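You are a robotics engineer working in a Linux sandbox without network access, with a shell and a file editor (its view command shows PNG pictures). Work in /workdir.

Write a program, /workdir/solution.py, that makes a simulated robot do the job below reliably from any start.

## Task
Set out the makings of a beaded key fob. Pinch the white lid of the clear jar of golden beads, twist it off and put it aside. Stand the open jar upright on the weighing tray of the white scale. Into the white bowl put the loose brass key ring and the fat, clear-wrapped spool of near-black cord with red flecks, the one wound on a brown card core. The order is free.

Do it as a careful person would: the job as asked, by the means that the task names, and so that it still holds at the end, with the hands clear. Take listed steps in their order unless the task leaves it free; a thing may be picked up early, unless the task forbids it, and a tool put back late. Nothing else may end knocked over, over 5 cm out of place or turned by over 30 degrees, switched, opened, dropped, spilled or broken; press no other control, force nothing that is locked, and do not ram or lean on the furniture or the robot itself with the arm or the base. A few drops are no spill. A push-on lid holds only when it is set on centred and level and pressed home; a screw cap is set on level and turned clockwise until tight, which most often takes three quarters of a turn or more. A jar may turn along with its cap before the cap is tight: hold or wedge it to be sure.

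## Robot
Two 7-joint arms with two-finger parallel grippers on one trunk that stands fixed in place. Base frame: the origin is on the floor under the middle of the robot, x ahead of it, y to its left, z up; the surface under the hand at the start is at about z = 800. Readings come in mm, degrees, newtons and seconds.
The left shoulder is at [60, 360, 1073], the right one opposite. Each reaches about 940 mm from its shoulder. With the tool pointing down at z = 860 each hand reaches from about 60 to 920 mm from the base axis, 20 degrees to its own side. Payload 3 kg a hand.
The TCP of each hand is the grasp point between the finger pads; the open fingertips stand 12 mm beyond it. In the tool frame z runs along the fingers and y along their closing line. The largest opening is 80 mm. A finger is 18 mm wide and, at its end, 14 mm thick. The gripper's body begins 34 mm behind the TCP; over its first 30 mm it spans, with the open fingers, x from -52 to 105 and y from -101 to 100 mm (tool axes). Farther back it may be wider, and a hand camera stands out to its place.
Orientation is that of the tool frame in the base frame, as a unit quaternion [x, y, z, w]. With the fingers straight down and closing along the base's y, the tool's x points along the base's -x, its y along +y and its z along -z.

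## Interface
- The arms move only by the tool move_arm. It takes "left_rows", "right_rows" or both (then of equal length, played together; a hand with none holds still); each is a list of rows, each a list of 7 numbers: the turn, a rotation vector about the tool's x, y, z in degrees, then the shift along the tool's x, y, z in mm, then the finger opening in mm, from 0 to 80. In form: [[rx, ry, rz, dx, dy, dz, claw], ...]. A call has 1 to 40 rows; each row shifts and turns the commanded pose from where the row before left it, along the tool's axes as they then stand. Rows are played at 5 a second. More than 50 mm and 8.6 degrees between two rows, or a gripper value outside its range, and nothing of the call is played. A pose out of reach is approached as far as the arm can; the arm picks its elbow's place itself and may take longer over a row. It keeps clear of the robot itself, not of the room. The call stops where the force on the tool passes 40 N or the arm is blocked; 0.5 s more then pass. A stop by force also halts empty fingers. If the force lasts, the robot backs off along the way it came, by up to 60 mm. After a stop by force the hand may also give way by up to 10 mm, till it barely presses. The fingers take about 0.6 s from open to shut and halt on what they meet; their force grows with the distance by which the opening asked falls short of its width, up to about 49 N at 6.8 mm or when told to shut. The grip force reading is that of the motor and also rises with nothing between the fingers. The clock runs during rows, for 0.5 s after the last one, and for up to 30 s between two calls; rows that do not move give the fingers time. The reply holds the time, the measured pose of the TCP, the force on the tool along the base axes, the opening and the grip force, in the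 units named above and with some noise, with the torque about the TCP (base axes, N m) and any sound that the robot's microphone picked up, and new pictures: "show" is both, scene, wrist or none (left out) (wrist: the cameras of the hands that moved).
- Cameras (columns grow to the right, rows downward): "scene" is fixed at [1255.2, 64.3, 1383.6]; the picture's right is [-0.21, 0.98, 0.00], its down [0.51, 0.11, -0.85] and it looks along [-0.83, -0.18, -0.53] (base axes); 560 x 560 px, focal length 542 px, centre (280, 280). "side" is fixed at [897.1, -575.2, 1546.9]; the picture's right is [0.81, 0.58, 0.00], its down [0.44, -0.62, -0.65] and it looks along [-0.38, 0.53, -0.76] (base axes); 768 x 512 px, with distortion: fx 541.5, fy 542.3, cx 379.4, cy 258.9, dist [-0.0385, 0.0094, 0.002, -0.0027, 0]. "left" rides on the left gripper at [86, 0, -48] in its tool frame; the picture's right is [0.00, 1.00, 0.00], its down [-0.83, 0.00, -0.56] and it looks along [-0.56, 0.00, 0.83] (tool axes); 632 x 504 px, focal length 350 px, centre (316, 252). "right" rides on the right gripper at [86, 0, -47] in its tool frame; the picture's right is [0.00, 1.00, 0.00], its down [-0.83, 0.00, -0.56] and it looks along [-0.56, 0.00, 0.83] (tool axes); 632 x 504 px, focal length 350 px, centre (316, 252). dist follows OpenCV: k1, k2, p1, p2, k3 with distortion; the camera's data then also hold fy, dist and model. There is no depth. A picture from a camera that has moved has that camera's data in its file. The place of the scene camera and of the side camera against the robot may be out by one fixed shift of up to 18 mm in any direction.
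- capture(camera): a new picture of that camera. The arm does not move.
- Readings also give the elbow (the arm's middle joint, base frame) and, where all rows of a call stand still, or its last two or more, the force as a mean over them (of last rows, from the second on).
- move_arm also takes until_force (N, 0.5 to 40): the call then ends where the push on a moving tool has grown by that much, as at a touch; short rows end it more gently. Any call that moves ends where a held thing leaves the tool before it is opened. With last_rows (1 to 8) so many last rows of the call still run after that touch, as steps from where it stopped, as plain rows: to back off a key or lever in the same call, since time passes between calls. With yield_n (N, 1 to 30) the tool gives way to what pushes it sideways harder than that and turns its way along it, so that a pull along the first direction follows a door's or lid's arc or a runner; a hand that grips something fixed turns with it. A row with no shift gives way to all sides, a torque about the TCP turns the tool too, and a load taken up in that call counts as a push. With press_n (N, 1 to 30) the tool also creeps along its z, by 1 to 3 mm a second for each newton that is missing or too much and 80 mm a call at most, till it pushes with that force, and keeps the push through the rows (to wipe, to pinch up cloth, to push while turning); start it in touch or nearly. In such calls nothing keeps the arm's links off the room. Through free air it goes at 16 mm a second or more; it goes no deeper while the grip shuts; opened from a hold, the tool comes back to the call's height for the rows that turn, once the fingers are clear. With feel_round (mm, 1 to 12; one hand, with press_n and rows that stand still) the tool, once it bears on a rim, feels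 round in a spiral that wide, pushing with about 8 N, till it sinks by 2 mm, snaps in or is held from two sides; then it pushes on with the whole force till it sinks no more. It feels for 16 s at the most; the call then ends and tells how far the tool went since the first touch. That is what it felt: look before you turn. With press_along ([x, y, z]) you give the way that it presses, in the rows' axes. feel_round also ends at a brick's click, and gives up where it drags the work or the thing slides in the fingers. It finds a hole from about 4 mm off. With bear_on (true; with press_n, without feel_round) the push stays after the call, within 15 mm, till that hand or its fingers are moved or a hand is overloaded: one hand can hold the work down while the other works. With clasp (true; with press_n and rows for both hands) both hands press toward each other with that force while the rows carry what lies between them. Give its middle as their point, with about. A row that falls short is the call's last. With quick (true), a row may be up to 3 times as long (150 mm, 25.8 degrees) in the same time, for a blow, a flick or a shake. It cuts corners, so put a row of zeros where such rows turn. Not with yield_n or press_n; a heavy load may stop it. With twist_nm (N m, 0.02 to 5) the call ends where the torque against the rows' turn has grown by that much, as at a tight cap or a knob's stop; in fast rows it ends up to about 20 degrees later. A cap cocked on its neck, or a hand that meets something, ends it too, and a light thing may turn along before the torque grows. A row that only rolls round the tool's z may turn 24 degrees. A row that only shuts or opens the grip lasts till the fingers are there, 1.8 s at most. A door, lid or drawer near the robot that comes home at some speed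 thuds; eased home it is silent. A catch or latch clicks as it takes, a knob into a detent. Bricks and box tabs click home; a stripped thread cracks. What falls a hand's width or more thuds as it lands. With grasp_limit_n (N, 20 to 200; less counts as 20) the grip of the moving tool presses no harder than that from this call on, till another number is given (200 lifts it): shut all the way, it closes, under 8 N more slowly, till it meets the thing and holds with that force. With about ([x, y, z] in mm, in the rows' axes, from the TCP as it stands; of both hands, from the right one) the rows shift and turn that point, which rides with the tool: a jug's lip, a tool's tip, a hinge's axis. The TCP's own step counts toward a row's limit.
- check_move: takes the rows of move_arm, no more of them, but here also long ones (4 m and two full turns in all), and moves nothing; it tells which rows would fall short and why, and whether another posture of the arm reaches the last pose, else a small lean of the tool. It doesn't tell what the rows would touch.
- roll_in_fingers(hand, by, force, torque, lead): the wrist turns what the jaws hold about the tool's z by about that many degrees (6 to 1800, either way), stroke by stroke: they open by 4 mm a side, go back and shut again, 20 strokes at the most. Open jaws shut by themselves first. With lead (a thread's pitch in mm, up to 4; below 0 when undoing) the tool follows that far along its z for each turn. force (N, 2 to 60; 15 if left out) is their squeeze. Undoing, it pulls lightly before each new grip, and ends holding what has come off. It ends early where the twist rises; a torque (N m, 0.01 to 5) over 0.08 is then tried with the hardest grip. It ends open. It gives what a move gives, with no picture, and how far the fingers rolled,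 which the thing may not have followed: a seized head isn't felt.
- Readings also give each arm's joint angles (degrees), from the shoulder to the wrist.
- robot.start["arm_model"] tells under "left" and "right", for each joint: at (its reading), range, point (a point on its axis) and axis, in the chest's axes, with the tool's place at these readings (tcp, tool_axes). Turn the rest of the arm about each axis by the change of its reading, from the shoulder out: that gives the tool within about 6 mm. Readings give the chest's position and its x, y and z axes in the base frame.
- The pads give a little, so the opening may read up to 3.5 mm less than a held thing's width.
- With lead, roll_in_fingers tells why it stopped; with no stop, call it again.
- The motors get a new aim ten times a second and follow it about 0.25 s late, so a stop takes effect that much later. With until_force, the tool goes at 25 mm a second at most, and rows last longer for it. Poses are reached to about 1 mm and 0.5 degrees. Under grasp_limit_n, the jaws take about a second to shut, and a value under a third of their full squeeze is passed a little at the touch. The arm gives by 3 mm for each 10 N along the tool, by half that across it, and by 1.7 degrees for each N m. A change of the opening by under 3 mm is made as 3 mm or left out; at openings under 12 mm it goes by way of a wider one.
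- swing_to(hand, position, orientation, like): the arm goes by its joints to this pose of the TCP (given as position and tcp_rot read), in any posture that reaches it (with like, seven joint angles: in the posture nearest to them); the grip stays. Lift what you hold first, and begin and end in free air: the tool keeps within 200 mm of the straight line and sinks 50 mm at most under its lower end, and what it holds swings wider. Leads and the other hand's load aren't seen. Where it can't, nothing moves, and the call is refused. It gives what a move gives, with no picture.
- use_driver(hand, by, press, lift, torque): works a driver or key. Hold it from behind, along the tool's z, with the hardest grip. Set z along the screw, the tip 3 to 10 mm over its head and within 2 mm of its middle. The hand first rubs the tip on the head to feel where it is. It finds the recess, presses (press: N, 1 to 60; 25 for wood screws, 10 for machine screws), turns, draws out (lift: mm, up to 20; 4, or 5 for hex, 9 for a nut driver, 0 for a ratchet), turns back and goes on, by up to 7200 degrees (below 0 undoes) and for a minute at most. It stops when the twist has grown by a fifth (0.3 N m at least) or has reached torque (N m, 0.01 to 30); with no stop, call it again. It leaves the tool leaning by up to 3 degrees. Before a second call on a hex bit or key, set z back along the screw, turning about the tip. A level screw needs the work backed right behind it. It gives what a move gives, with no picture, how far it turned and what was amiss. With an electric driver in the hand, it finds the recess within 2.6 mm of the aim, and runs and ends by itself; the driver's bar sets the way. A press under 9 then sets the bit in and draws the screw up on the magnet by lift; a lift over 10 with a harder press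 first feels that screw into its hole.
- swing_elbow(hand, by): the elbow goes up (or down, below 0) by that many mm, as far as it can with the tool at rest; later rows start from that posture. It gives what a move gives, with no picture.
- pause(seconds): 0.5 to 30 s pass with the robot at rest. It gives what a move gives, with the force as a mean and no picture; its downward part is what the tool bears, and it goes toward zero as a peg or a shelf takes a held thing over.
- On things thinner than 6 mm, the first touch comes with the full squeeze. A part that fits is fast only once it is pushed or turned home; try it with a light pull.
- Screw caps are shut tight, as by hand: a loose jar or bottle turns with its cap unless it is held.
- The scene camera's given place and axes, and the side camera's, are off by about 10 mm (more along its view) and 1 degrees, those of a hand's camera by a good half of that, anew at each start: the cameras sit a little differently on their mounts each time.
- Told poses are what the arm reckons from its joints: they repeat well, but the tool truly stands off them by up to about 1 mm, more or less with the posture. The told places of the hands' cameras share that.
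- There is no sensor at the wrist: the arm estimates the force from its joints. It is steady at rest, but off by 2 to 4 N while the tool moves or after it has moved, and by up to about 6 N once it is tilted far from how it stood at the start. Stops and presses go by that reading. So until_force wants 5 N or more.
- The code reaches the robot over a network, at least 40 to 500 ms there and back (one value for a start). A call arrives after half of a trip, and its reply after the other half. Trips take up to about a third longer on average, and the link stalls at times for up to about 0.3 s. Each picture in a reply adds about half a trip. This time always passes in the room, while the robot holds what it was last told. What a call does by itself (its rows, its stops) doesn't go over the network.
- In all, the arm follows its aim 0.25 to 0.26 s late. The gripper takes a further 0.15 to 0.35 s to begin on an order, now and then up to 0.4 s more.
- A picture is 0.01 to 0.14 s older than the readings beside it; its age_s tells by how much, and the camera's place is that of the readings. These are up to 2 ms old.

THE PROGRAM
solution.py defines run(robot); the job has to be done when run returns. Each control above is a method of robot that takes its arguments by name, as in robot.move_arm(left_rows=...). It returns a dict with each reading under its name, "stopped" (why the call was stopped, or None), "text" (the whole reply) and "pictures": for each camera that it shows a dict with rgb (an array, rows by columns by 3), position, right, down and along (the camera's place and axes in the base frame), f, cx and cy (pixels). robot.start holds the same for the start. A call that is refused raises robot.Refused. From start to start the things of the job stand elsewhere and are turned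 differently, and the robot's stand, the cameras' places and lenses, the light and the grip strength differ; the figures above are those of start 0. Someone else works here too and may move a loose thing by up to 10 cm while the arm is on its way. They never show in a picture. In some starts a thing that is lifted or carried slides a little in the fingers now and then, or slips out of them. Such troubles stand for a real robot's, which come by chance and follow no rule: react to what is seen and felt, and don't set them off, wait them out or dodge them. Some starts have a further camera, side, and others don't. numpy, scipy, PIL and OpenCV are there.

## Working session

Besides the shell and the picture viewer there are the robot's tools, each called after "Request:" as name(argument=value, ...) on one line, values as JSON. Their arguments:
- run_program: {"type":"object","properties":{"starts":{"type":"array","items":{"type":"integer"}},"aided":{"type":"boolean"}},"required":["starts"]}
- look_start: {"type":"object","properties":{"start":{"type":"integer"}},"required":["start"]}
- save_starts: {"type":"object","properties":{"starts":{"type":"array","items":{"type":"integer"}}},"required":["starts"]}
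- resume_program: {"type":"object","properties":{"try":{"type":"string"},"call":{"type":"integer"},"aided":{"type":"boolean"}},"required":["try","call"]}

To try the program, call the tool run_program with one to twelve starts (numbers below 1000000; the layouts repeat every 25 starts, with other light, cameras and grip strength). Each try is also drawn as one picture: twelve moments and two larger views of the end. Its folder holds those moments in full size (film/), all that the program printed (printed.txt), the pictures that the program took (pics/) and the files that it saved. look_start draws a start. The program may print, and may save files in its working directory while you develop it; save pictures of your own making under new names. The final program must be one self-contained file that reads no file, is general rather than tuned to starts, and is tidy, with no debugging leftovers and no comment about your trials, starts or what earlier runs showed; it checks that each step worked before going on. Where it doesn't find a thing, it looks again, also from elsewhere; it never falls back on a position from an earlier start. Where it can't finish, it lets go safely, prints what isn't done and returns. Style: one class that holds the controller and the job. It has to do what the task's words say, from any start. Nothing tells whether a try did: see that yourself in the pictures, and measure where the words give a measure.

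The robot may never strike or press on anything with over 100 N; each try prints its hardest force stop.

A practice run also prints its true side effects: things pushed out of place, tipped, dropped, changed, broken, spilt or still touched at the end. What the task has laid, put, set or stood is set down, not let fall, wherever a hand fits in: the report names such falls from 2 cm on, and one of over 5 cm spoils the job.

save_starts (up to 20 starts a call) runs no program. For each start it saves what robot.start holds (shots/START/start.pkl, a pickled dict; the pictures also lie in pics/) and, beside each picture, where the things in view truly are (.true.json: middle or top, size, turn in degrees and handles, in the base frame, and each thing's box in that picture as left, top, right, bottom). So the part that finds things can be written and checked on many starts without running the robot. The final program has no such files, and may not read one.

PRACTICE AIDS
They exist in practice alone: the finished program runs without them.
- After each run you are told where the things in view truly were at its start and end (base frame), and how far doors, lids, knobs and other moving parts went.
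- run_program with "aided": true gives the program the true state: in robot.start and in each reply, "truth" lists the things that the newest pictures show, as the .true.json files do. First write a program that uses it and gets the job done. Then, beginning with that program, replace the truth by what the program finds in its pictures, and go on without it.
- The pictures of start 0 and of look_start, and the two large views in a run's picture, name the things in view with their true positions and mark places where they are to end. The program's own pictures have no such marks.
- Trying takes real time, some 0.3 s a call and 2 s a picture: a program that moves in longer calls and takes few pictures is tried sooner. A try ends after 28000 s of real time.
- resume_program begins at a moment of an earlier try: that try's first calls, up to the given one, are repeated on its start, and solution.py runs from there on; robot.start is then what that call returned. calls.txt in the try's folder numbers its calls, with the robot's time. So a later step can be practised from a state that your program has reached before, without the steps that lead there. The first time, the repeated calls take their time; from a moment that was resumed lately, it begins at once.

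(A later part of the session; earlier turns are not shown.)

```bash
cd /workdir; cut -c1-190 runs/015_start57/log.txt | sed -n '62,200p'
```

```text
#47 look l
      spot ['left', 'open jar'] -> {'xy': [613.36, -115.67], 'z': 877.0, 'yaw': -20.0} 
#48 119.5 l sight.travel.move 11 [613.7, -114.6, 937.3] [0, 0, -40] F [-1.4, 1.3, -0.1] o 79.8 0.1 
#49 look l
      spot ['left', 'open jar'] -> {'xy': [607.4, -114.63], 'z': 877.0, 'yaw': -20.0} 
#50 121.6 l sight.travel.move 3 [610.8, -111.8, 937.5] [0, 0, -20] F [0.7, 0.7, 0.3] o 79.8 0.0 
#51 look l
      spot ['left', 'open jar'] -> {'xy': [610.08, -110.67], 'z': 877.0, 'yaw': -20.0} 
      calibrate ['left', 'open jar'] -> None [-0.8  4.6]
      spot ['left', 'open jar'] -> {'xy': [610.14, -110.75], 'z': 877.0, 'yaw': -20.0} 
#52 126.3 l stand_jar_on_scale.carry_jar.lower 16 [609.8, -110.6, 865.8] [0, 0, -20] F [0.0, 1.1, 0.8] o 79.8 0.0 
#53 128.8 l carry_jar.grip.fingers 2 [610.1, -110.7, 866.2] [0, 0, -20] F [0.6, -0.5, -0.2] o 59.1 47.1 
#54 130.4 l carry_jar.rise.move 3 [610.4, -110.7, 923.9] [0, 0, -20] F [-0.8, 2.1, -0.3] o 49.0 0.1 stopped in row 3 (left hand): the held thing left the tool; the commanded pose is now the 
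PRINT Trouble: the open jar slipped out of the fingers.
#55 132.4 l clear_hands.release.fingers 2 [610.2, -110.8, 924.3] [0, 0, -20] F [-1.3, 1.5, 0.5] o 68.9 0.1 
#56 133.5 l clear_hands.rise.move 1 [610.8, -110.3, 959.4] [0, 0, -20] F [0.5, 0.4, 0.7] o 68.9 0.1 
#57 137.2 l park.travel.move 14 [439.4, 459.9, 1130.7] [0, 0, 0] F [0.4, 1.7, -1.2] o 80.1 0.1 
#58 138.6 r clear_hands.release.fingers 2 [440.0, -479.7, 1130.4] [0, 0, 0] F [-2.3, 0.2, -3.1] o 79.8 0.1 
#59 140.7 l search.travel.move 6 [519.3, 229.1, 1131.0] [0, 0, 0] F [0.1, 1.4, 0.2] o 80.1 0.1 
#60 look l
      spot ['left', 'scale'] -> {'xy': [675.0, 238.0], 'z': 818.0, 'yaw': 0.0} 
      spot ['left', 'open jar'] -> None 
      calibrate ['left', 'open jar'] -> None [-0.8  4.6]
#61 144.2 l sight.travel.move 9 [609.8, -110.7, 937.6] [0, 0, -20] F [0.6, 0.6, 1.5] o 80.1 0.1 
#62 look l
      spot ['left', 'open jar'] -> {'xy': [615.37, -108.63], 'z': 877.0, 'yaw': -20.0} 
#63 146.0 l carry_jar.lower.move 1 [615.7, -108.6, 937.9] [0, 0, -20] F [-0.5, 1.5, 0.1] o 80.1 0.1 
#64 150.1 l stand_jar_on_scale.carry_jar.lower 16 [616.3, -108.5, 866.0] [0, 0, -20] F [-0.1, 0.3, -0.6] o 80.1 0.0 
#65 152.2 l carry_jar.grip.fingers 2 [616.4, -108.5, 865.9] [0, 0, -20] F [0.0, 0.6, -0.6] o 58.8 47.0 
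#66 153.7 l carry_jar.rise.move 3 [615.8, -108.0, 923.2] [0, 0, -20] F [1.2, 1.6, -1.8] o 58.8 46.8 
#67 157.6 l carry_jar.travel.move 15 [675.1, 237.0, 922.7] [0, 0, 0] F [-1.1, 0.1, -0.3] o 58.8 47.5 
#68 162.2 l carry_jar.stand.lower 23 [676.0, 238.7, 883.7] [0, 0, 0] F [1.9, 0.8, 1.4] o 58.8 46.9 stopped in row 19 (left hand): the force on the tool changed by as much as was asked; the 
#69 163.7 l stand.release.fingers 2 [675.5, 238.8, 883.6] [0, 0, 0] F [-0.4, 1.3, -0.2] o 79.8 0.0 
#70 165.0 l stand.rise.move 2 [675.0, 238.9, 943.8] [0, 0, 0] F [1.6, 0.8, -1.0] o 79.8 0.2 
#71 167.2 l search.travel.move 6 [520.5, 231.1, 1129.1] [0, 0, 0] F [0.1, 1.3, 0.8] o 79.8 0.0 
#72 look l
      spot ['left', 'scale'] -> {'xy': [673.5, 238.0], 'z': 818.0, 'yaw': 0.0} 
      spot ['left', 'open jar'] -> {'xy': [649.49, 237.95], 'z': 895.0, 'yaw': -20.0} 
#73 170.7 l park.travel.move 6 [440.3, 458.6, 1131.0] [0, 0, 0] F [0.7, 1.9, -0.3] o 79.8 0.0 
#74 174.7 r sight.travel.move 15 [679.8, 58.1, 906.1] [0, 0, 0] F [-2.0, 0.6, -0.8] o 79.8 0.1 
#75 look r
      spot ['right', 'bowl'] -> {'xy': [686.74, 61.27], 'z': 846.0, 'yaw': 0.0} 
      bowl_contents [] -> (0.0, 0.002777777777777778) 
#76 178.2 r search.travel.move 10 [519.0, -229.8, 1128.5] [0, 0, 0] F [-1.8, 1.4, -1.1] o 79.8 0.1 
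#77 look r
      spot ['right', 'ring'] -> {'xy': [666.0, -40.0], 'z': 802.0, 'yaw': 78.42} 
#78 182.3 r sight.travel.move 12 [666.3, -40.8, 862.5] [0, 0, 78] F [-0.9, 3.2, -0.4] o 47.9 0.0 
#79 look r
      spot ['right', 'ring'] -> {'xy': [671.0, -42.0], 'z': 802.0, 'yaw': 81.33} 
#80 184.1 r put_ring_in_bowl.lower.move 1 [671.7, -42.2, 861.7] [0, 0, 81] F [0.3, 1.6, -1.4] o 47.9 0.1 
#81 188.8 r achieve.put_ring_in_bowl.lower 22 [670.6, -41.7, 812.6] [0, 0, 81] F [-0.6, 2.7, -1.9] o 47.9 0.1 stopped in row 19 (right hand): the force on the tool changed by as much as was 
#82 189.8 r run.achieve.put_ring_in_bowl 1 [670.5, -41.9, 813.5] [0, 0, 81] F [-1.0, 2.3, -3.1] o 47.9 0.1 
#83 191.5 r put_ring_in_bowl.grip.fingers 2 [670.5, -41.9, 813.5] [0, 0, 81] F [-1.0, 2.3, -3.1] o 24.1 46.3 
#84 193.0 r lay_in_bowl.rise.move 3 [670.0, -42.2, 866.1] [0, 0, 81] F [-0.3, 1.3, -1.1] o 24.1 46.5 
#85 196.7 r sight.travel.move 14 [687.5, 61.5, 868.4] [0, 0, 0] F [-1.1, -0.2, -2.4] o 0.0 36.1 stopped in row 14 (right hand): the held thing left the tool; the commanded pose is now th
PRINT Trouble: the ring slipped out of the fingers.
#86 198.8 l clear_hands.release.fingers 2 [439.8, 459.6, 1130.9] [0, 0, 0] F [-0.8, 1.2, 1.5] o 79.8 0.1 
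#87 200.4 r clear_hands.release.fingers 2 [687.5, 61.4, 868.5] [0, 0, 0] F [-2.1, 0.1, -3.1] o 19.9 0.1 
#88 202.0 r clear_hands.rise.move 3 [687.2, 61.2, 959.2] [0, 0, 0] F [0.0, 3.0, -1.7] o 19.9 0.2 
#89 206.4 r park.travel.move 14 [439.8, -479.5, 1129.7] [0, 0, 0] F [-1.9, 1.3, -1.9] o 79.4 0.2 
#90 211.1 r sight.travel.move 15 [686.3, 60.0, 905.9] [0, 0, 0] F [-1.6, 2.1, -1.2] o 79.4 0.0 
#91 look r
      spot ['right', 'bowl'] -> {'xy': [687.66, 61.25], 'z': 846.0, 'yaw': 0.0} 
      bowl_contents [] -> (0.09210526315789473, 0.003472222222222222) 
      spot ['right', 'bowl'] -> {'xy': [687.62, 61.25], 'z': 846.0, 'yaw': 0.0} 
      bowl_contents [] -> (0.09539473684210527, 0.004861111111111111) 
#92 214.4 r search.travel.move 9 [650.1, -230.2, 1130.1] [0, 0, 0] F [-2.9, 1.1, -0.4] o 79.4 0.1 
#93 look r
      spot ['right', 'spool'] -> {'xy': [704.0, -276.0], 'z': 868.0, 'yaw': 0.0, 'upright': False, 'merit': 1.97} 
#94 217.3 r sight.travel.move 5 [704.0, -276.7, 927.7] [0, 0, 0] F [-0.8, 2.1, -2.2] o 79.4 0.1 
#95 look r
      spot ['right', 'spool'] -> {'xy': [711.59, -281.45], 'z': 868.0, 'yaw': -5.0, 'upright': False, 'merit': 1.89} 
#96 219.2 r put_spool_in_bowl.lower.move 1 [711.8, -281.7, 928.4] [0, 0, -6] F [-0.8, 1.1, -1.4] o 79.4 0.1 
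#97 224.9 r achieve.put_spool_in_bowl.lower 24 [711.5, -281.5, 819.4] [0, 0, -5] F [-1.1, 2.9, 0.2] o 79.4 0.1 
#98 226.8 r put_spool_in_bowl.grip.fingers 2 [712.1, -282.1, 820.4] [0, 0, -5] F [-2.6, 0.7, 1.0] o 36.8 47.3 
#99 228.5 r lay_in_bowl.rise.move 3 [711.6, -281.4, 875.9] [0, 0, -5] F [-0.4, 1.6, -1.3] o 0.0 33.4 stopped in row 3 (right hand): the held thing left the tool; the commanded pose is now th
PRINT Trouble: the spool slipped out of the fingers.
#100 229.9 l clear_hands.release.fingers 2 [439.9, 459.3, 1130.9] [0, 0, 0] F [-0.9, 1.7, -0.3] o 79.8 0.0 
#101 231.6 r clear_hands.release.fingers 2 [711.7, -281.6, 875.9] [0, 0, -5] F [-0.4, 1.7, -1.3] o 19.9 0.1 
#102 232.9 r clear_hands.rise.move 2 [711.7, -281.9, 959.8] [0, 0, -5] F [-0.6, 1.9, -0.6] o 19.9 0.0 
#103 236.4 r park.travel.move 9 [440.7, -479.8, 1129.8] [0, 0, 0] F [-2.3, 0.2, -2.5] o 80.1 0.1 
#104 241.0 r sight.travel.move 15 [684.3, 63.0, 907.3] [0, 0, 0] F [0.3, 3.0, -1.4] o 80.1 0.1 
#105 242.1 r sight.travel.move 1 [687.7, 61.1, 905.9] [0, 0, 0] F [-2.2, 3.0, -1.5] o 80.1 0.1 
#106 look r
      spot ['right', 'bowl'] -> {'xy': [687.59, 61.27], 'z': 846.0, 'yaw': 0.0} 
      bowl_contents [] -> (0.09539473684210527, 0.001388888888888889) 
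#107 245.4 r search.travel.move 9 [650.7, -230.9, 1130.0] [0, 0, 0] F [0.8, 2.2, -1.3] o 80.1 0.1 
#108 look r
      spot ['right', 'spool'] -> {'xy': [695.14, -300.21], 'z': 868.0, 'yaw': -20.0, 'upright': False, 'merit': 1.89} 
#109 248.1 r sight.travel.move 5 [695.4, -300.3, 927.6] [0, 0, -20] F [0.1, 1.3, -0.8] o 80.1 0.1 
#110 look r
      spot ['right', 'spool'] -> {'xy': [700.36, -304.16], 'z': 868.0, 'yaw': -25.0, 'upright': False, 'merit': 1.87} 
#111 250.1 r put_spool_in_bowl.lower.move 1 [699.8, -303.4, 927.0] [0, 0, -25] F [-0.7, 3.4, -0.4] o 80.1 0.0 
#112 255.6 r achieve.put_spool_in_bowl.lower 23 [699.3, -303.8, 818.9] [0, 0, -25] F [-1.9, 2.6, -2.2] o 80.1 0.1 
#113 257.7 r put_spool_in_bowl.grip.fingers 2 [699.3, -303.9, 819.2] [0, 0, -25] F [-1.8, 2.6, -2.0] o 35.7 46.7 
#114 259.2 r lay_in_bowl.rise.move 3 [699.4, -304.3, 877.3] [0, 0, -25] F [-2.4, 2.0, -3.0] o 35.3 46.6 
#115 263.1 r sight.travel.move 15 [688.2, 60.8, 876.1] [0, 0, 0] F [-2.0, -0.4, -2.7] o 35.3 47.2 
#116 look r
      spot ['right', 'bowl'] -> None 
#117 267.2 r search.travel.move 13 [520.8, -19.9, 1129.7] [0, 0, 0] F [-0.2, 2.7, -3.7] o 35.3 47.2 
#118 look r
      spot ['right', 'bowl'] -> {'xy': [675.59, 131.67], 'z': 846.0, 'yaw': 103.8} 
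#119 272.4 r sight.travel.move 18 [676.4, 129.9, 877.1] [-2, -1, 104] F [-1.7, 1.8, -0.4] o 35.3 46.7 
#120 look r
      spot ['right', 'bowl'] -> {'xy': [681.66, 131.7], 'z': 846.0, 'yaw': 106.84} 
#121 274.1 r lay_in_bowl.lower.move 1 [681.0, 132.2, 877.3] [-3, -1, 107] F [-2.2, 2.7, -2.8] o 35.3 47.7 
#122 275.5 r put_spool_in_bowl.lay_in_bowl.lower 24 [681.2, 132.3, 876.3] [-3, -1, 107] F [-0.9, 1.0, -0.7] o 35.3 47.5 stopped in row 2 (right hand): the force on the tool changed by as muc
#123 276.9 r put_spool_in_bowl.lay_in_bowl.lower 24 [681.4, 132.2, 876.1] [-3, -1, 107] F [-1.4, -0.3, -0.1] o 35.3 47.4 stopped in row 3 (right hand): the force on the tool changed by as mu
PRINT Trouble: the load came down on the rim of the bowl.
#124 278.2 l clear_hands.release.fingers 2 [440.0, 459.5, 1130.9] [0, 0, 0] F [0.2, 0.9, 0.9] o 79.8 0.1 
#125 279.2 r clear_hands.rise.move 1 [681.5, 132.1, 879.0] [-3, -1, 107] F [-1.3, 1.7, -1.6] o 35.3 47.3 
#126 284.5 r achieve.clear_hands.move 22 [699.5, -304.0, 880.8] [0, 0, -25] F [-2.6, 3.0, -2.2] o 35.3 47.2 
#127 286.0 r achieve.clear_hands.lower 27 [699.5, -303.2, 876.8] [0, 0, -25] F [-1.2, 2.6, 0.5] o 35.3 47.1 stopped in row 3 (right hand): the force on the tool changed by as much as was ask
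#128 287.4 r achieve.clear_hands.lower 26 [699.5, -303.6, 876.2] [0, 0, -25] F [-0.2, 2.4, -2.7] o 35.3 47.0 stopped in row 2 (right hand): the force on the tool changed by as much as was as
#129 289.1 r clear_hands.release.fingers 2 [699.5, -303.6, 876.2] [0, 0, -25] F [0.0, 2.1, -3.0] o 55.6 0.1 
#130 290.4 r clear_hands.rise.move 2 [699.8, -304.0, 959.9] [0, 0, -25] F [-2.4, 1.5, -2.3] o 55.6 0.1 
#131 293.7 r park.travel.move 8 [440.9, -479.3, 1130.4] [0, 0, 0] F [-1.5, 2.2, -0.5] o 80.1 0.0 
#132 298.7 r sight.travel.move 17 [679.2, 130.7, 905.9] [-3, -1, 107] F [-1.5, 3.2, -0.7] o 80.1 0.0 
#133 look r
      spot ['right', 'bowl'] -> None 
#134 303.4 r search.travel.move 15 [520.5, -19.7, 1129.5] [0, 0, 0] F [-1.7, 2.5, -0.8] o 80.1 0.0 
#135 look r
      spot ['right', 'bowl'] -> {'xy': [696.05, -277.82], 'z': 846.0, 'yaw': 0.0} 
#136 307.8 r sight.travel.move 10 [696.8, -276.2, 905.3] [0, 0, 0] F [-3.0, 2.9, -0.6] o 80.1 0.0 
#137 look r
      spot ['right', 'bowl'] -> {'xy': [702.9, -294.61], 'z': 846.0, 'yaw': 0.0} 
#138 309.6 r sight.travel.move 1 [702.9, -294.6, 906.1] [0, 0, 0] F [-2.7, 2.2, -0.9] o 80.1 0.0 
#139 look r
      spot ['right', 'bowl'] -> {'xy': [703.77, -296.44], 'z': 846.0, 'yaw': 0.0} 
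      bowl_contents [] -> (0.03508771929824561, 0.3659722222222222) 
#140 312.8 r search.travel.move 8 [519.5, -429.2, 1129.5] [0, 0, 0] F [-1.4, 1.0, -1.1] o 80.1 0.0 
#141 look r
      spot ['right', 'lid'] -> {'xy': [709.71, -376.38], 'z': 815.0, 'yaw': 0.0} 
#142 314.9 r park.travel.move 3 [440.3, -480.4, 1130.9] [0, 0, 0] F [-0.5, 2.7, -2.2] o 80.1 0.0 
#143 317.0 l search.travel.move 6 [519.5, 229.7, 1129.8] [0, 0, 0] F [-0.9, 1.8, 1.7] o 79.8 0.1 
#144 look l
      spot ['left', 'scale'] -> {'xy': [672.0, 260.5], 'z': 818.0, 'yaw': 0.0} 
      spot ['left', 'open jar'] -> {'xy': [646.95, 256.58], 'z': 895.0, 'yaw': -20.0} 
#145 319.8 l park.travel.move 6 [440.7, 460.6, 1130.1] [0, 0, 0] F [-0.1, 2.3, 1.5] o 79.8 0.0 
```

View /workdir/runs/015_start57/film.png

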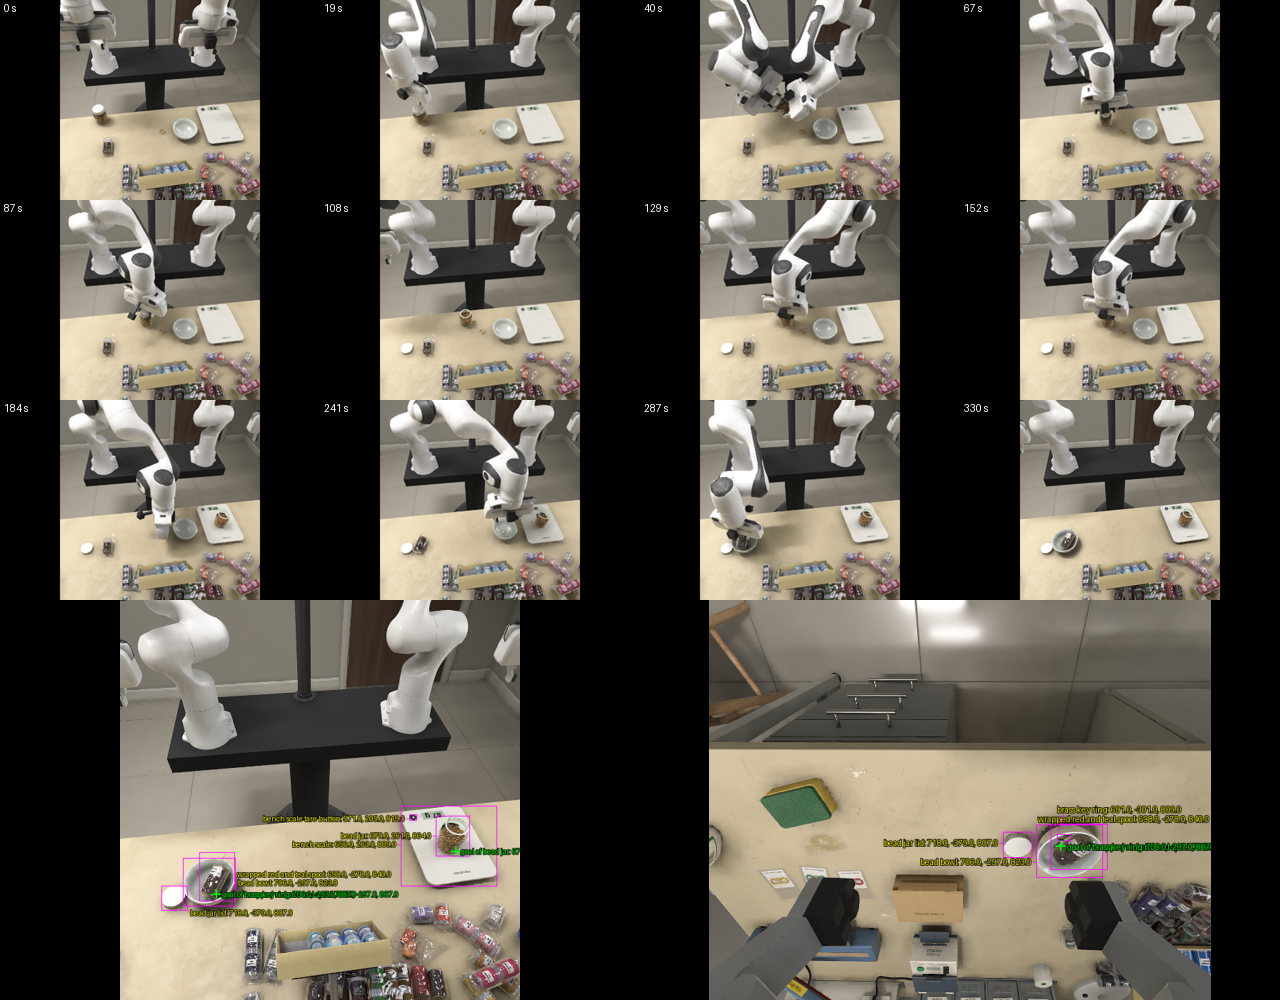

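```bash
cd /workdir/dev; python3 vw.py 015_start57:110,116,118,120,139,72; cut -c1-170 ../runs/015_start58/log.txt | grep -n -v "look" | sed -n '88,150p'
```

```text
105:#77 169.9 r put_ring_in_bowl.lay_in_bowl.lower 10 [573.5, 48.6, 826.4] [0, 0, 0] F [0.2, 1.3, 0.2] o 24.0 45.6 
106:#78 171.6 r lay_in_bowl.release.fingers 2 [573.5, 48.5, 826.5] [0, 0, 0] F [0.2, 1.7, 0.1] o 33.0 0.1 
107:#79 172.8 r lay_in_bowl.rise.move 2 [573.0, 48.8, 906.3] [0, 0, 0] F [0.3, 2.0, -2.3] o 33.0 0.0 
109:      spot ['right', 'bowl'] -> {'xy': [573.8, 48.82], 'z': 846.0, 'yaw': 0.0} 
110:      bowl_contents [] -> (0.11513157894736842, 0.004166666666666667) 
111:      spot ['right', 'bowl'] -> {'xy': [573.89, 48.8], 'z': 846.0, 'yaw': 0.0} 
112:      bowl_contents [] -> (0.1162280701754386, 0.004166666666666667) 
113:#81 176.0 r search.travel.move 9 [649.5, -231.3, 1129.7] [0, 0, 0] F [-0.2, 2.3, -1.1] o 79.8 0.1 
115:      spot ['right', 'spool'] -> {'xy': [708.0, -284.0], 'z': 868.0, 'yaw': 0.0, 'upright': False, 'merit': 2.04} 
116:#83 178.6 r sight.travel.move 5 [707.8, -284.6, 927.4] [0, 0, 0] F [0.6, 0.4, -1.0] o 79.8 0.0 
118:      spot ['right', 'spool'] -> {'xy': [711.59, -282.45], 'z': 868.0, 'yaw': -5.0, 'upright': False, 'merit': 2.03} 
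119:#85 180.3 r put_spool_in_bowl.lower.move 1 [711.3, -282.1, 927.2] [0, 0, -5] F [-0.8, -0.1, -0.1] o 79.8 0.0 
120:#86 185.7 r achieve.put_spool_in_bowl.lower 23 [712.1, -281.7, 821.5] [0, 0, -5] F [0.3, 1.6, 3.5] o 79.8 0.0 
121:#87 187.7 r put_spool_in_bowl.grip.fingers 2 [711.9, -282.5, 821.1] [1, 0, -5] F [1.4, 1.5, 1.9] o 0.0 35.8 
122:PRINT Trouble: the fingers closed to 0 mm, which is not the spool.
123:#88 188.9 l clear_hands.release.fingers 2 [440.2, 459.5, 1130.9] [0, 0, 0] F [-0.2, 1.0, -0.3] o 79.9 0.0 
124:#89 190.5 r clear_hands.release.fingers 2 [711.8, -282.7, 820.9] [1, 0, -5] F [1.1, 0.5, 2.9] o 20.0 0.1 
125:#90 192.1 r clear_hands.rise.move 4 [712.0, -281.0, 958.5] [0, 0, -5] F [0.6, 0.7, -2.6] o 20.0 0.0 
126:#91 194.7 r park.travel.move 9 [440.1, -479.8, 1129.8] [0, 0, 0] F [1.0, 0.8, -2.5] o 80.0 0.0 
127:#92 198.5 r sight.travel.move 14 [571.3, 48.4, 902.6] [0, 0, 0] F [1.0, 0.6, -1.0] o 80.0 0.0 
128:#93 199.5 r sight.travel.move 1 [574.1, 48.6, 905.5] [0, 0, 0] F [0.2, 0.7, -1.0] o 80.0 0.1 
130:      spot ['right', 'bowl'] -> {'xy': [573.87, 48.74], 'z': 846.0, 'yaw': 0.0} 
131:      bowl_contents [] -> (0.12390350877192982, 0.004166666666666667) 
132:#95 202.7 r search.travel.move 9 [649.5, -231.6, 1129.6] [0, 0, 0] F [0.1, 1.8, -1.2] o 80.0 0.0 
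134:      spot ['right', 'spool'] -> {'xy': [741.32, -200.97], 'z': 868.0, 'yaw': -10.0, 'upright': False, 'merit': 1.9} 
135:#97 205.2 r sight.travel.move 5 [741.5, -201.5, 928.9] [0, 0, -10] F [0.7, 2.1, -0.8] o 80.0 0.1 
137:      spot ['right', 'spool'] -> {'xy': [746.91, -204.42], 'z': 868.0, 'yaw': -5.0, 'upright': False, 'merit': 1.85} 
138:#99 206.8 r put_spool_in_bowl.lower.move 1 [746.9, -204.1, 928.4] [0, 0, -5] F [0.4, 0.6, 0.4] o 80.0 0.1 
139:#100 212.5 r achieve.put_spool_in_bowl.lower 24 [747.3, -204.2, 824.9] [0, 0, -5] F [1.8, 0.4, -0.2] o 80.0 0.0 stopped in row 24 (right hand): the force on the tool chan
140:#101 214.2 r achieve.put_spool_in_bowl.lower 3 [747.2, -204.1, 824.9] [0, 0, -5] F [1.3, 1.3, -0.4] o 80.0 0.1 stopped in row 3 (right hand): the force on the tool change
141:#102 216.0 r put_spool_in_bowl.grip.fingers 2 [746.6, -204.1, 825.0] [0, 0, -5] F [0.3, 0.1, 0.2] o 35.8 46.1 
142:#103 217.4 r lay_in_bowl.rise.move 3 [746.6, -204.3, 881.9] [0, 0, -5] F [0.9, 1.0, -0.4] o 35.9 45.1 
143:#104 220.9 r sight.travel.move 13 [572.1, 48.3, 885.6] [0, 0, 0] F [0.4, 0.4, -1.0] o 35.5 46.3 
144:#105 221.9 r sight.travel.move 1 [574.9, 47.8, 882.2] [0, 0, 0] F [-0.3, 0.6, -1.5] o 35.5 46.1 
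146:      spot ['right', 'bowl'] -> None 
147:#107 225.5 r search.travel.move 11 [520.8, -20.2, 1130.1] [0, 0, 0] F [0.5, 0.5, -0.9] o 35.5 46.4 
149:      spot ['right', 'bowl'] -> {'xy': [532.1, 109.71], 'z': 846.0, 'yaw': 0.0} 
150:#109 229.2 r sight.travel.move 12 [531.2, 110.4, 883.1] [0, 0, 0] F [1.1, 0.7, -1.7] o 35.5 45.8 
152:      spot ['right', 'bowl'] -> {'xy': [532.17, 110.81], 'z': 846.0, 'yaw': 0.0} 
153:#111 231.1 r put_spool_in_bowl.lay_in_bowl.lower 24 [532.0, 109.9, 880.0] [0, 0, 0] F [1.0, 0.4, 0.0] o 35.5 46.0 stopped in row 3 (right hand): the force on the tool cha
154:#112 232.3 r put_spool_in_bowl.lay_in_bowl.lower 24 [532.2, 110.0, 880.0] [0, 0, 0] F [0.5, 1.2, 0.5] o 35.5 46.2 stopped in row 2 (right hand): the force on the tool cha
155:PRINT Trouble: the load came down on the rim of the bowl.
156:#113 233.6 l clear_hands.release.fingers 2 [440.0, 459.5, 1131.1] [0, 0, 0] F [0.2, 0.8, -0.2] o 79.9 0.0 
157:#114 234.6 r clear_hands.rise.move 1 [532.1, 110.0, 884.7] [0, 0, 0] F [-0.3, 0.4, -2.4] o 35.5 46.4 
158:#115 238.6 r achieve.clear_hands.move 16 [745.5, -204.6, 885.1] [0, 0, -5] F [0.0, 0.3, 0.1] o 35.5 46.2 
159:#116 239.9 r achieve.clear_hands.lower 27 [745.7, -204.4, 881.8] [0, 0, -5] F [0.2, 0.5, 3.2] o 35.5 46.4 stopped in row 3 (right hand): the force on the tool changed by 
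160:#117 241.2 r achieve.clear_hands.lower 26 [745.7, -204.9, 881.5] [0, 0, -5] F [1.7, 3.5, 0.9] o 35.5 46.2 stopped in row 2 (right hand): the force on the tool changed by 
161:#118 242.8 r clear_hands.release.fingers 2 [745.7, -204.8, 881.6] [0, 0, -5] F [1.3, 2.6, -0.9] o 55.5 0.1 
162:#119 244.1 r clear_hands.rise.move 2 [744.9, -204.8, 958.6] [0, 0, -5] F [0.6, 0.1, -2.6] o 55.5 0.0 
163:#120 246.9 r park.travel.move 10 [439.4, -479.1, 1129.7] [0, 0, 0] F [1.8, 2.9, -0.2] o 80.0 0.0 
164:#121 250.8 r sight.travel.move 15 [530.3, 109.0, 904.3] [0, 0, 0] F [0.9, 2.3, -0.2] o 80.0 0.0 
165:#122 251.8 r sight.travel.move 1 [532.5, 111.5, 906.0] [0, 0, 0] F [0.9, -1.4, -1.5] o 80.0 0.1 
167:      spot ['right', 'bowl'] -> None 
168:#124 254.5 r search.travel.move 7 [522.0, -19.8, 1129.6] [0, 0, 0] F [0.7, 0.7, -0.6] o 80.0 0.2 
170:      spot ['right', 'bowl'] -> {'xy': [738.34, -188.1], 'z': 846.0, 'yaw': 0.0} 
171:#126 257.7 r sight.travel.move 9 [738.2, -190.3, 908.4] [0, 0, 0] F [-0.4, 1.4, -1.2] o 80.0 0.1 
172:#127 258.8 r sight.travel.move 1 [737.5, -187.1, 905.5] [0, 0, 0] F [1.3, -0.2, -0.4] o 80.0 0.1 
174:      spot ['right', 'bowl'] -> {'xy': [739.21, -186.98], 'z': 846.0, 'yaw': 0.0} 
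175:      bowl_contents [] -> (0.0712719298245614, 0.12152777777777778) 
176:#129 261.8 r search.travel.move 8 [519.8, -229.8, 1129.5] [0, 0, 0] F [1.1, 1.5, 0.0] o 80.0 0.0 
178:      spot ['right', 'lid'] -> {'xy': [600.39, -317.74], 'z': 815.0, 'yaw': 0.0} 
179:#131 264.4 r park.travel.move 6 [441.4, -480.6, 1130.3] [0, 0, 0] F [0.6, 1.3, -1.3] o 80.0 0.1 
180:#132 266.4 l search.travel.move 6 [519.7, 229.5, 1130.5] [0, 0, 0] F [0.3, 0.3, -0.7] o 79.9 0.2 
```

View /tmp/a.png

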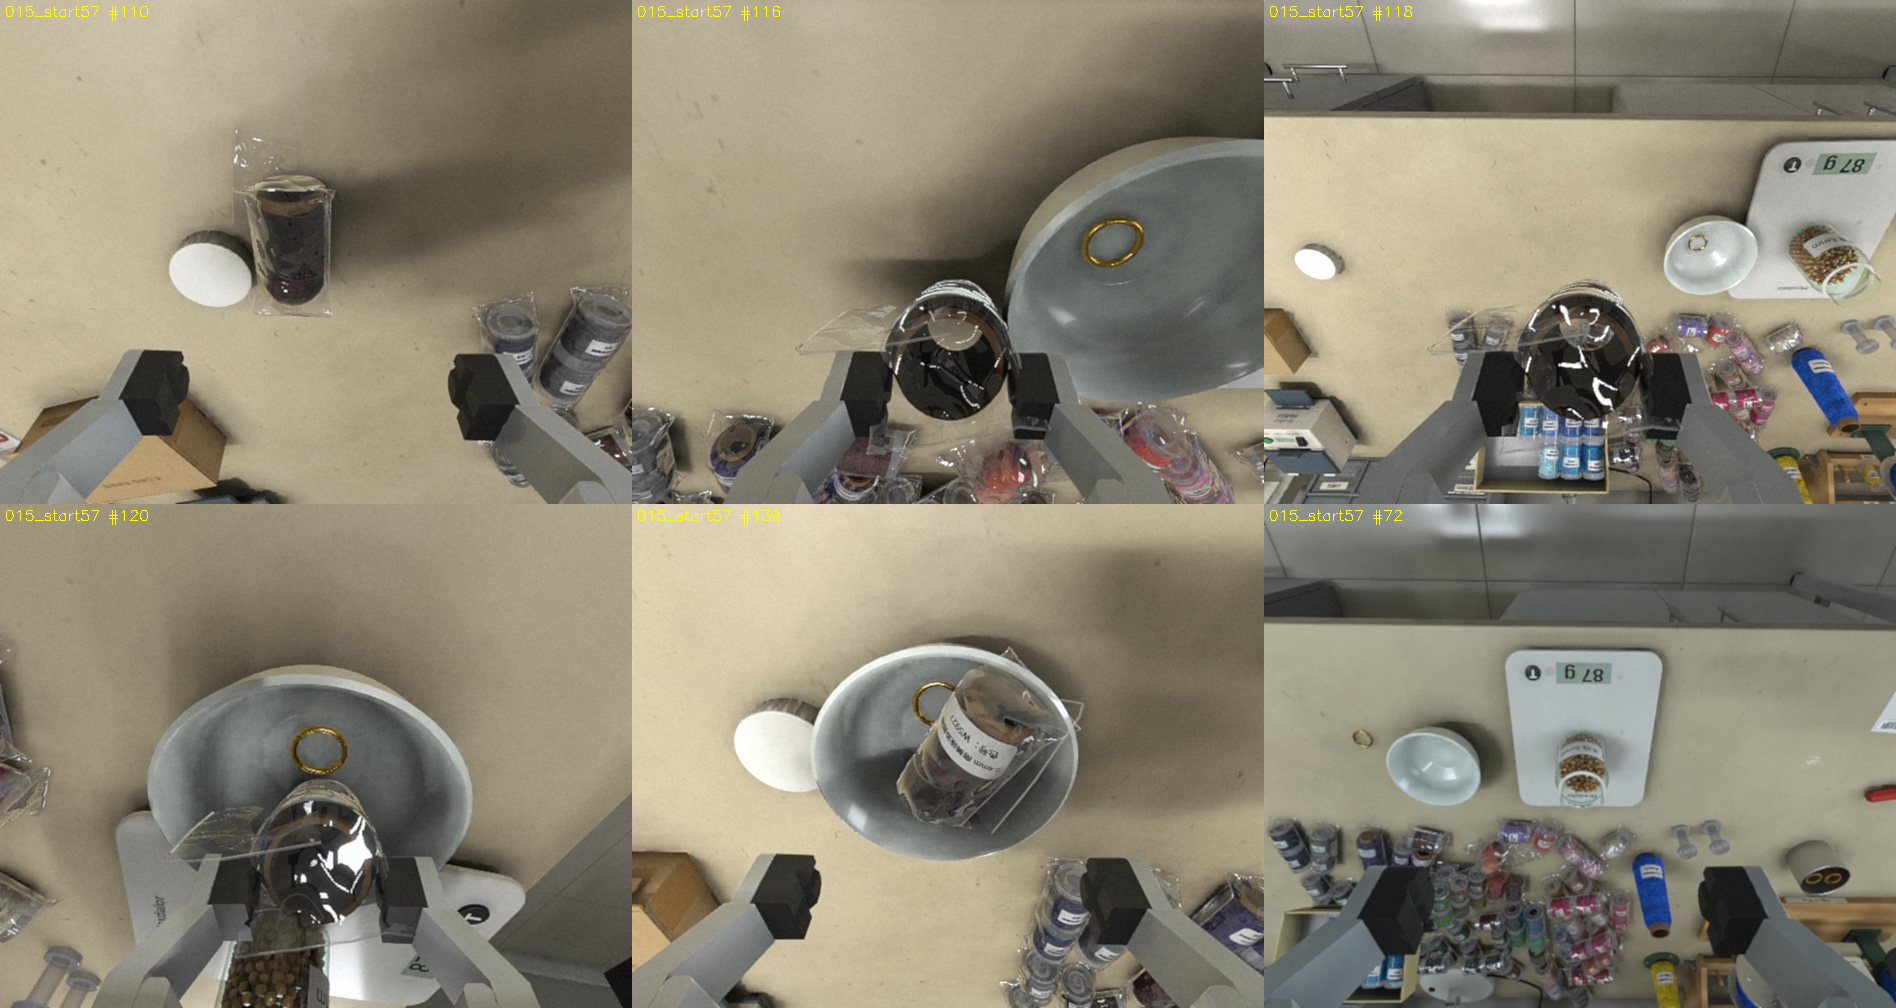

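```bash
cd /workdir/dev; python3 vw.py 015_start58:84,98,106,128 015_start68:$(grep -B1 "spot \['right', 'spool'\|bowl_contents" ../runs/015_start68/log.txt | grep -o "#[0-9]* look" | tr -d '#look ' | tail -2 | head -1),$(grep "look r" ../runs/015_start68/log.txt | tail -1 | tr -d '#look r'); cut -c1-170 ../runs/015_start68/log.txt | grep -v "look" | sed -n '88,125p'
```

```text
#77 150.6 r sight.travel.move 12 [650.9, -6.0, 867.3] [0, 0, 0] F [-0.4, -2.2, 2.2] o 24.0 49.3 
      spot ['right', 'bowl'] -> {'xy': [650.65, -5.69], 'z': 846.0, 'yaw': 0.0} 
#79 153.3 r put_ring_in_bowl.lay_in_bowl.lower 10 [651.2, -5.7, 827.9] [0, 0, 0] F [0.0, 0.2, 2.2] o 24.0 48.6 
#80 154.7 r lay_in_bowl.release.fingers 2 [651.1, -5.8, 827.6] [0, 0, 0] F [0.0, 0.2, 2.2] o 33.0 0.1 
#81 155.6 r lay_in_bowl.rise.move 2 [651.5, -6.1, 905.8] [0, 0, 0] F [-0.8, 0.1, 0.2] o 33.0 0.1 
      spot ['right', 'bowl'] -> {'xy': [650.83, -5.72], 'z': 846.0, 'yaw': 0.0} 
      bowl_contents [] -> (0.11074561403508772, 0.0) 
      spot ['right', 'bowl'] -> {'xy': [650.96, -5.69], 'z': 846.0, 'yaw': 0.0} 
      bowl_contents [] -> (0.10855263157894737, 0.0) 
#83 158.0 r search.travel.move 8 [650.2, -230.0, 1130.5] [0, 0, 0] F [-0.3, 1.1, 0.0] o 80.1 0.0 
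      spot ['right', 'spool'] -> {'xy': [755.23, -343.22], 'z': 868.0, 'yaw': 10.0, 'upright': False, 'merit': 2.0} 
#85 160.1 r sight.travel.move 6 [755.4, -343.0, 929.2] [0, 0, 10] F [-1.6, -0.2, 1.7] o 80.1 0.0 
      spot ['right', 'spool'] -> {'xy': [760.78, -334.81], 'z': 868.0, 'yaw': 5.0, 'upright': False, 'merit': 1.9} 
#87 161.1 r put_spool_in_bowl.lower.move 1 [760.9, -335.2, 928.8] [0, 0, 5] F [-0.7, -0.9, 1.4] o 80.1 0.1 
#88 166.5 r achieve.put_spool_in_bowl.lower 24 [760.9, -335.3, 819.0] [0, 0, 5] F [-0.7, -0.4, 2.9] o 80.1 0.0 
#89 168.1 r put_spool_in_bowl.grip.fingers 2 [760.8, -335.5, 819.5] [0, 0, 5] F [-0.8, -0.2, 2.0] o 36.0 49.0 
#90 169.2 r lay_in_bowl.rise.move 3 [760.8, -335.6, 876.8] [0, 0, 5] F [-0.5, -0.9, 0.5] o 36.0 49.1 
#91 170.9 r sight.travel.move 14 [716.9, -204.7, 877.8] [0, 0, 3] F [-0.3, -0.2, 0.9] o 0.0 37.7 stopped in row 6 (right hand): the held thing left the tool; the commande
PRINT Trouble: the spool slipped out of the fingers.
#92 172.7 l clear_hands.release.fingers 2 [440.1, 460.4, 1130.5] [0, 0, 0] F [-1.4, -0.8, 0.1] o 80.1 0.0 
#93 174.0 r clear_hands.release.fingers 2 [716.7, -204.4, 877.8] [0, 0, 3] F [-0.7, -0.1, 0.9] o 20.1 0.0 
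#94 175.0 r clear_hands.rise.move 2 [716.9, -205.6, 960.1] [0, 0, 3] F [0.1, -0.3, -0.3] o 20.1 0.0 
#95 177.9 r park.travel.move 10 [438.6, -478.1, 1130.3] [0, 0, 0] F [-0.1, -0.1, 1.0] o 80.1 0.1 
#96 181.3 r sight.travel.move 14 [648.9, -5.2, 906.0] [0, 0, 0] F [-0.1, -0.3, 1.6] o 80.1 0.0 
      spot ['right', 'bowl'] -> {'xy': [651.01, -5.69], 'z': 846.0, 'yaw': 0.0} 
      bowl_contents [] -> (0.11074561403508772, 0.0006944444444444445) 
#98 184.4 r search.travel.move 8 [650.5, -229.5, 1128.6] [0, 0, 0] F [0.1, -0.2, 1.8] o 80.1 0.2 
      spot ['right', 'spool'] -> {'xy': [755.8, -274.59], 'z': 868.0, 'yaw': 60.0, 'upright': False, 'merit': 2.09} 
#100 186.9 r sight.travel.move 8 [756.7, -274.3, 927.6] [0, 0, 60] F [-1.5, 0.2, 1.4] o 80.1 0.1 
      spot ['right', 'spool'] -> {'xy': [755.56, -265.89], 'z': 868.0, 'yaw': 55.0, 'upright': False, 'merit': 1.78} 
#102 188.0 r put_spool_in_bowl.lower.move 1 [755.7, -265.5, 927.4] [0, 0, 55] F [-0.8, -0.4, 1.4] o 80.1 0.0 
#103 193.9 r achieve.put_spool_in_bowl.lower 23 [754.9, -265.7, 819.5] [0, 0, 55] F [-1.6, -0.9, 2.3] o 80.1 0.1 
#104 195.3 r put_spool_in_bowl.grip.fingers 2 [754.6, -266.8, 819.9] [0, 0, 55] F [-1.1, -0.5, 1.3] o 35.7 49.2 
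#105 196.6 r lay_in_bowl.rise.move 3 [754.5, -266.9, 877.1] [0, 0, 55] F [-1.4, -0.6, 0.2] o 35.7 49.3 
#106 199.6 r sight.travel.move 12 [651.0, -5.6, 877.9] [0, 0, 0] F [-0.8, -0.6, 1.1] o 35.5 48.9 
      spot ['right', 'bowl'] -> {'xy': [651.03, -5.61], 'z': 846.0, 'yaw': 0.0} 
#108 201.6 r put_spool_in_bowl.lay_in_bowl.lower 24 [651.3, -5.1, 854.7] [0, 0, 0] F [-0.5, 0.0, 0.9] o 35.5 49.4 stopped in row 7 (right hand): the force on the tool cha
#109 202.7 r put_spool_in_bowl.lay_in_bowl.lower 20 [651.7, -5.4, 854.6] [0, 0, -1] F [-0.4, 0.2, 1.5] o 35.5 49.1 stopped in row 3 (right hand): the force on the tool ch
```

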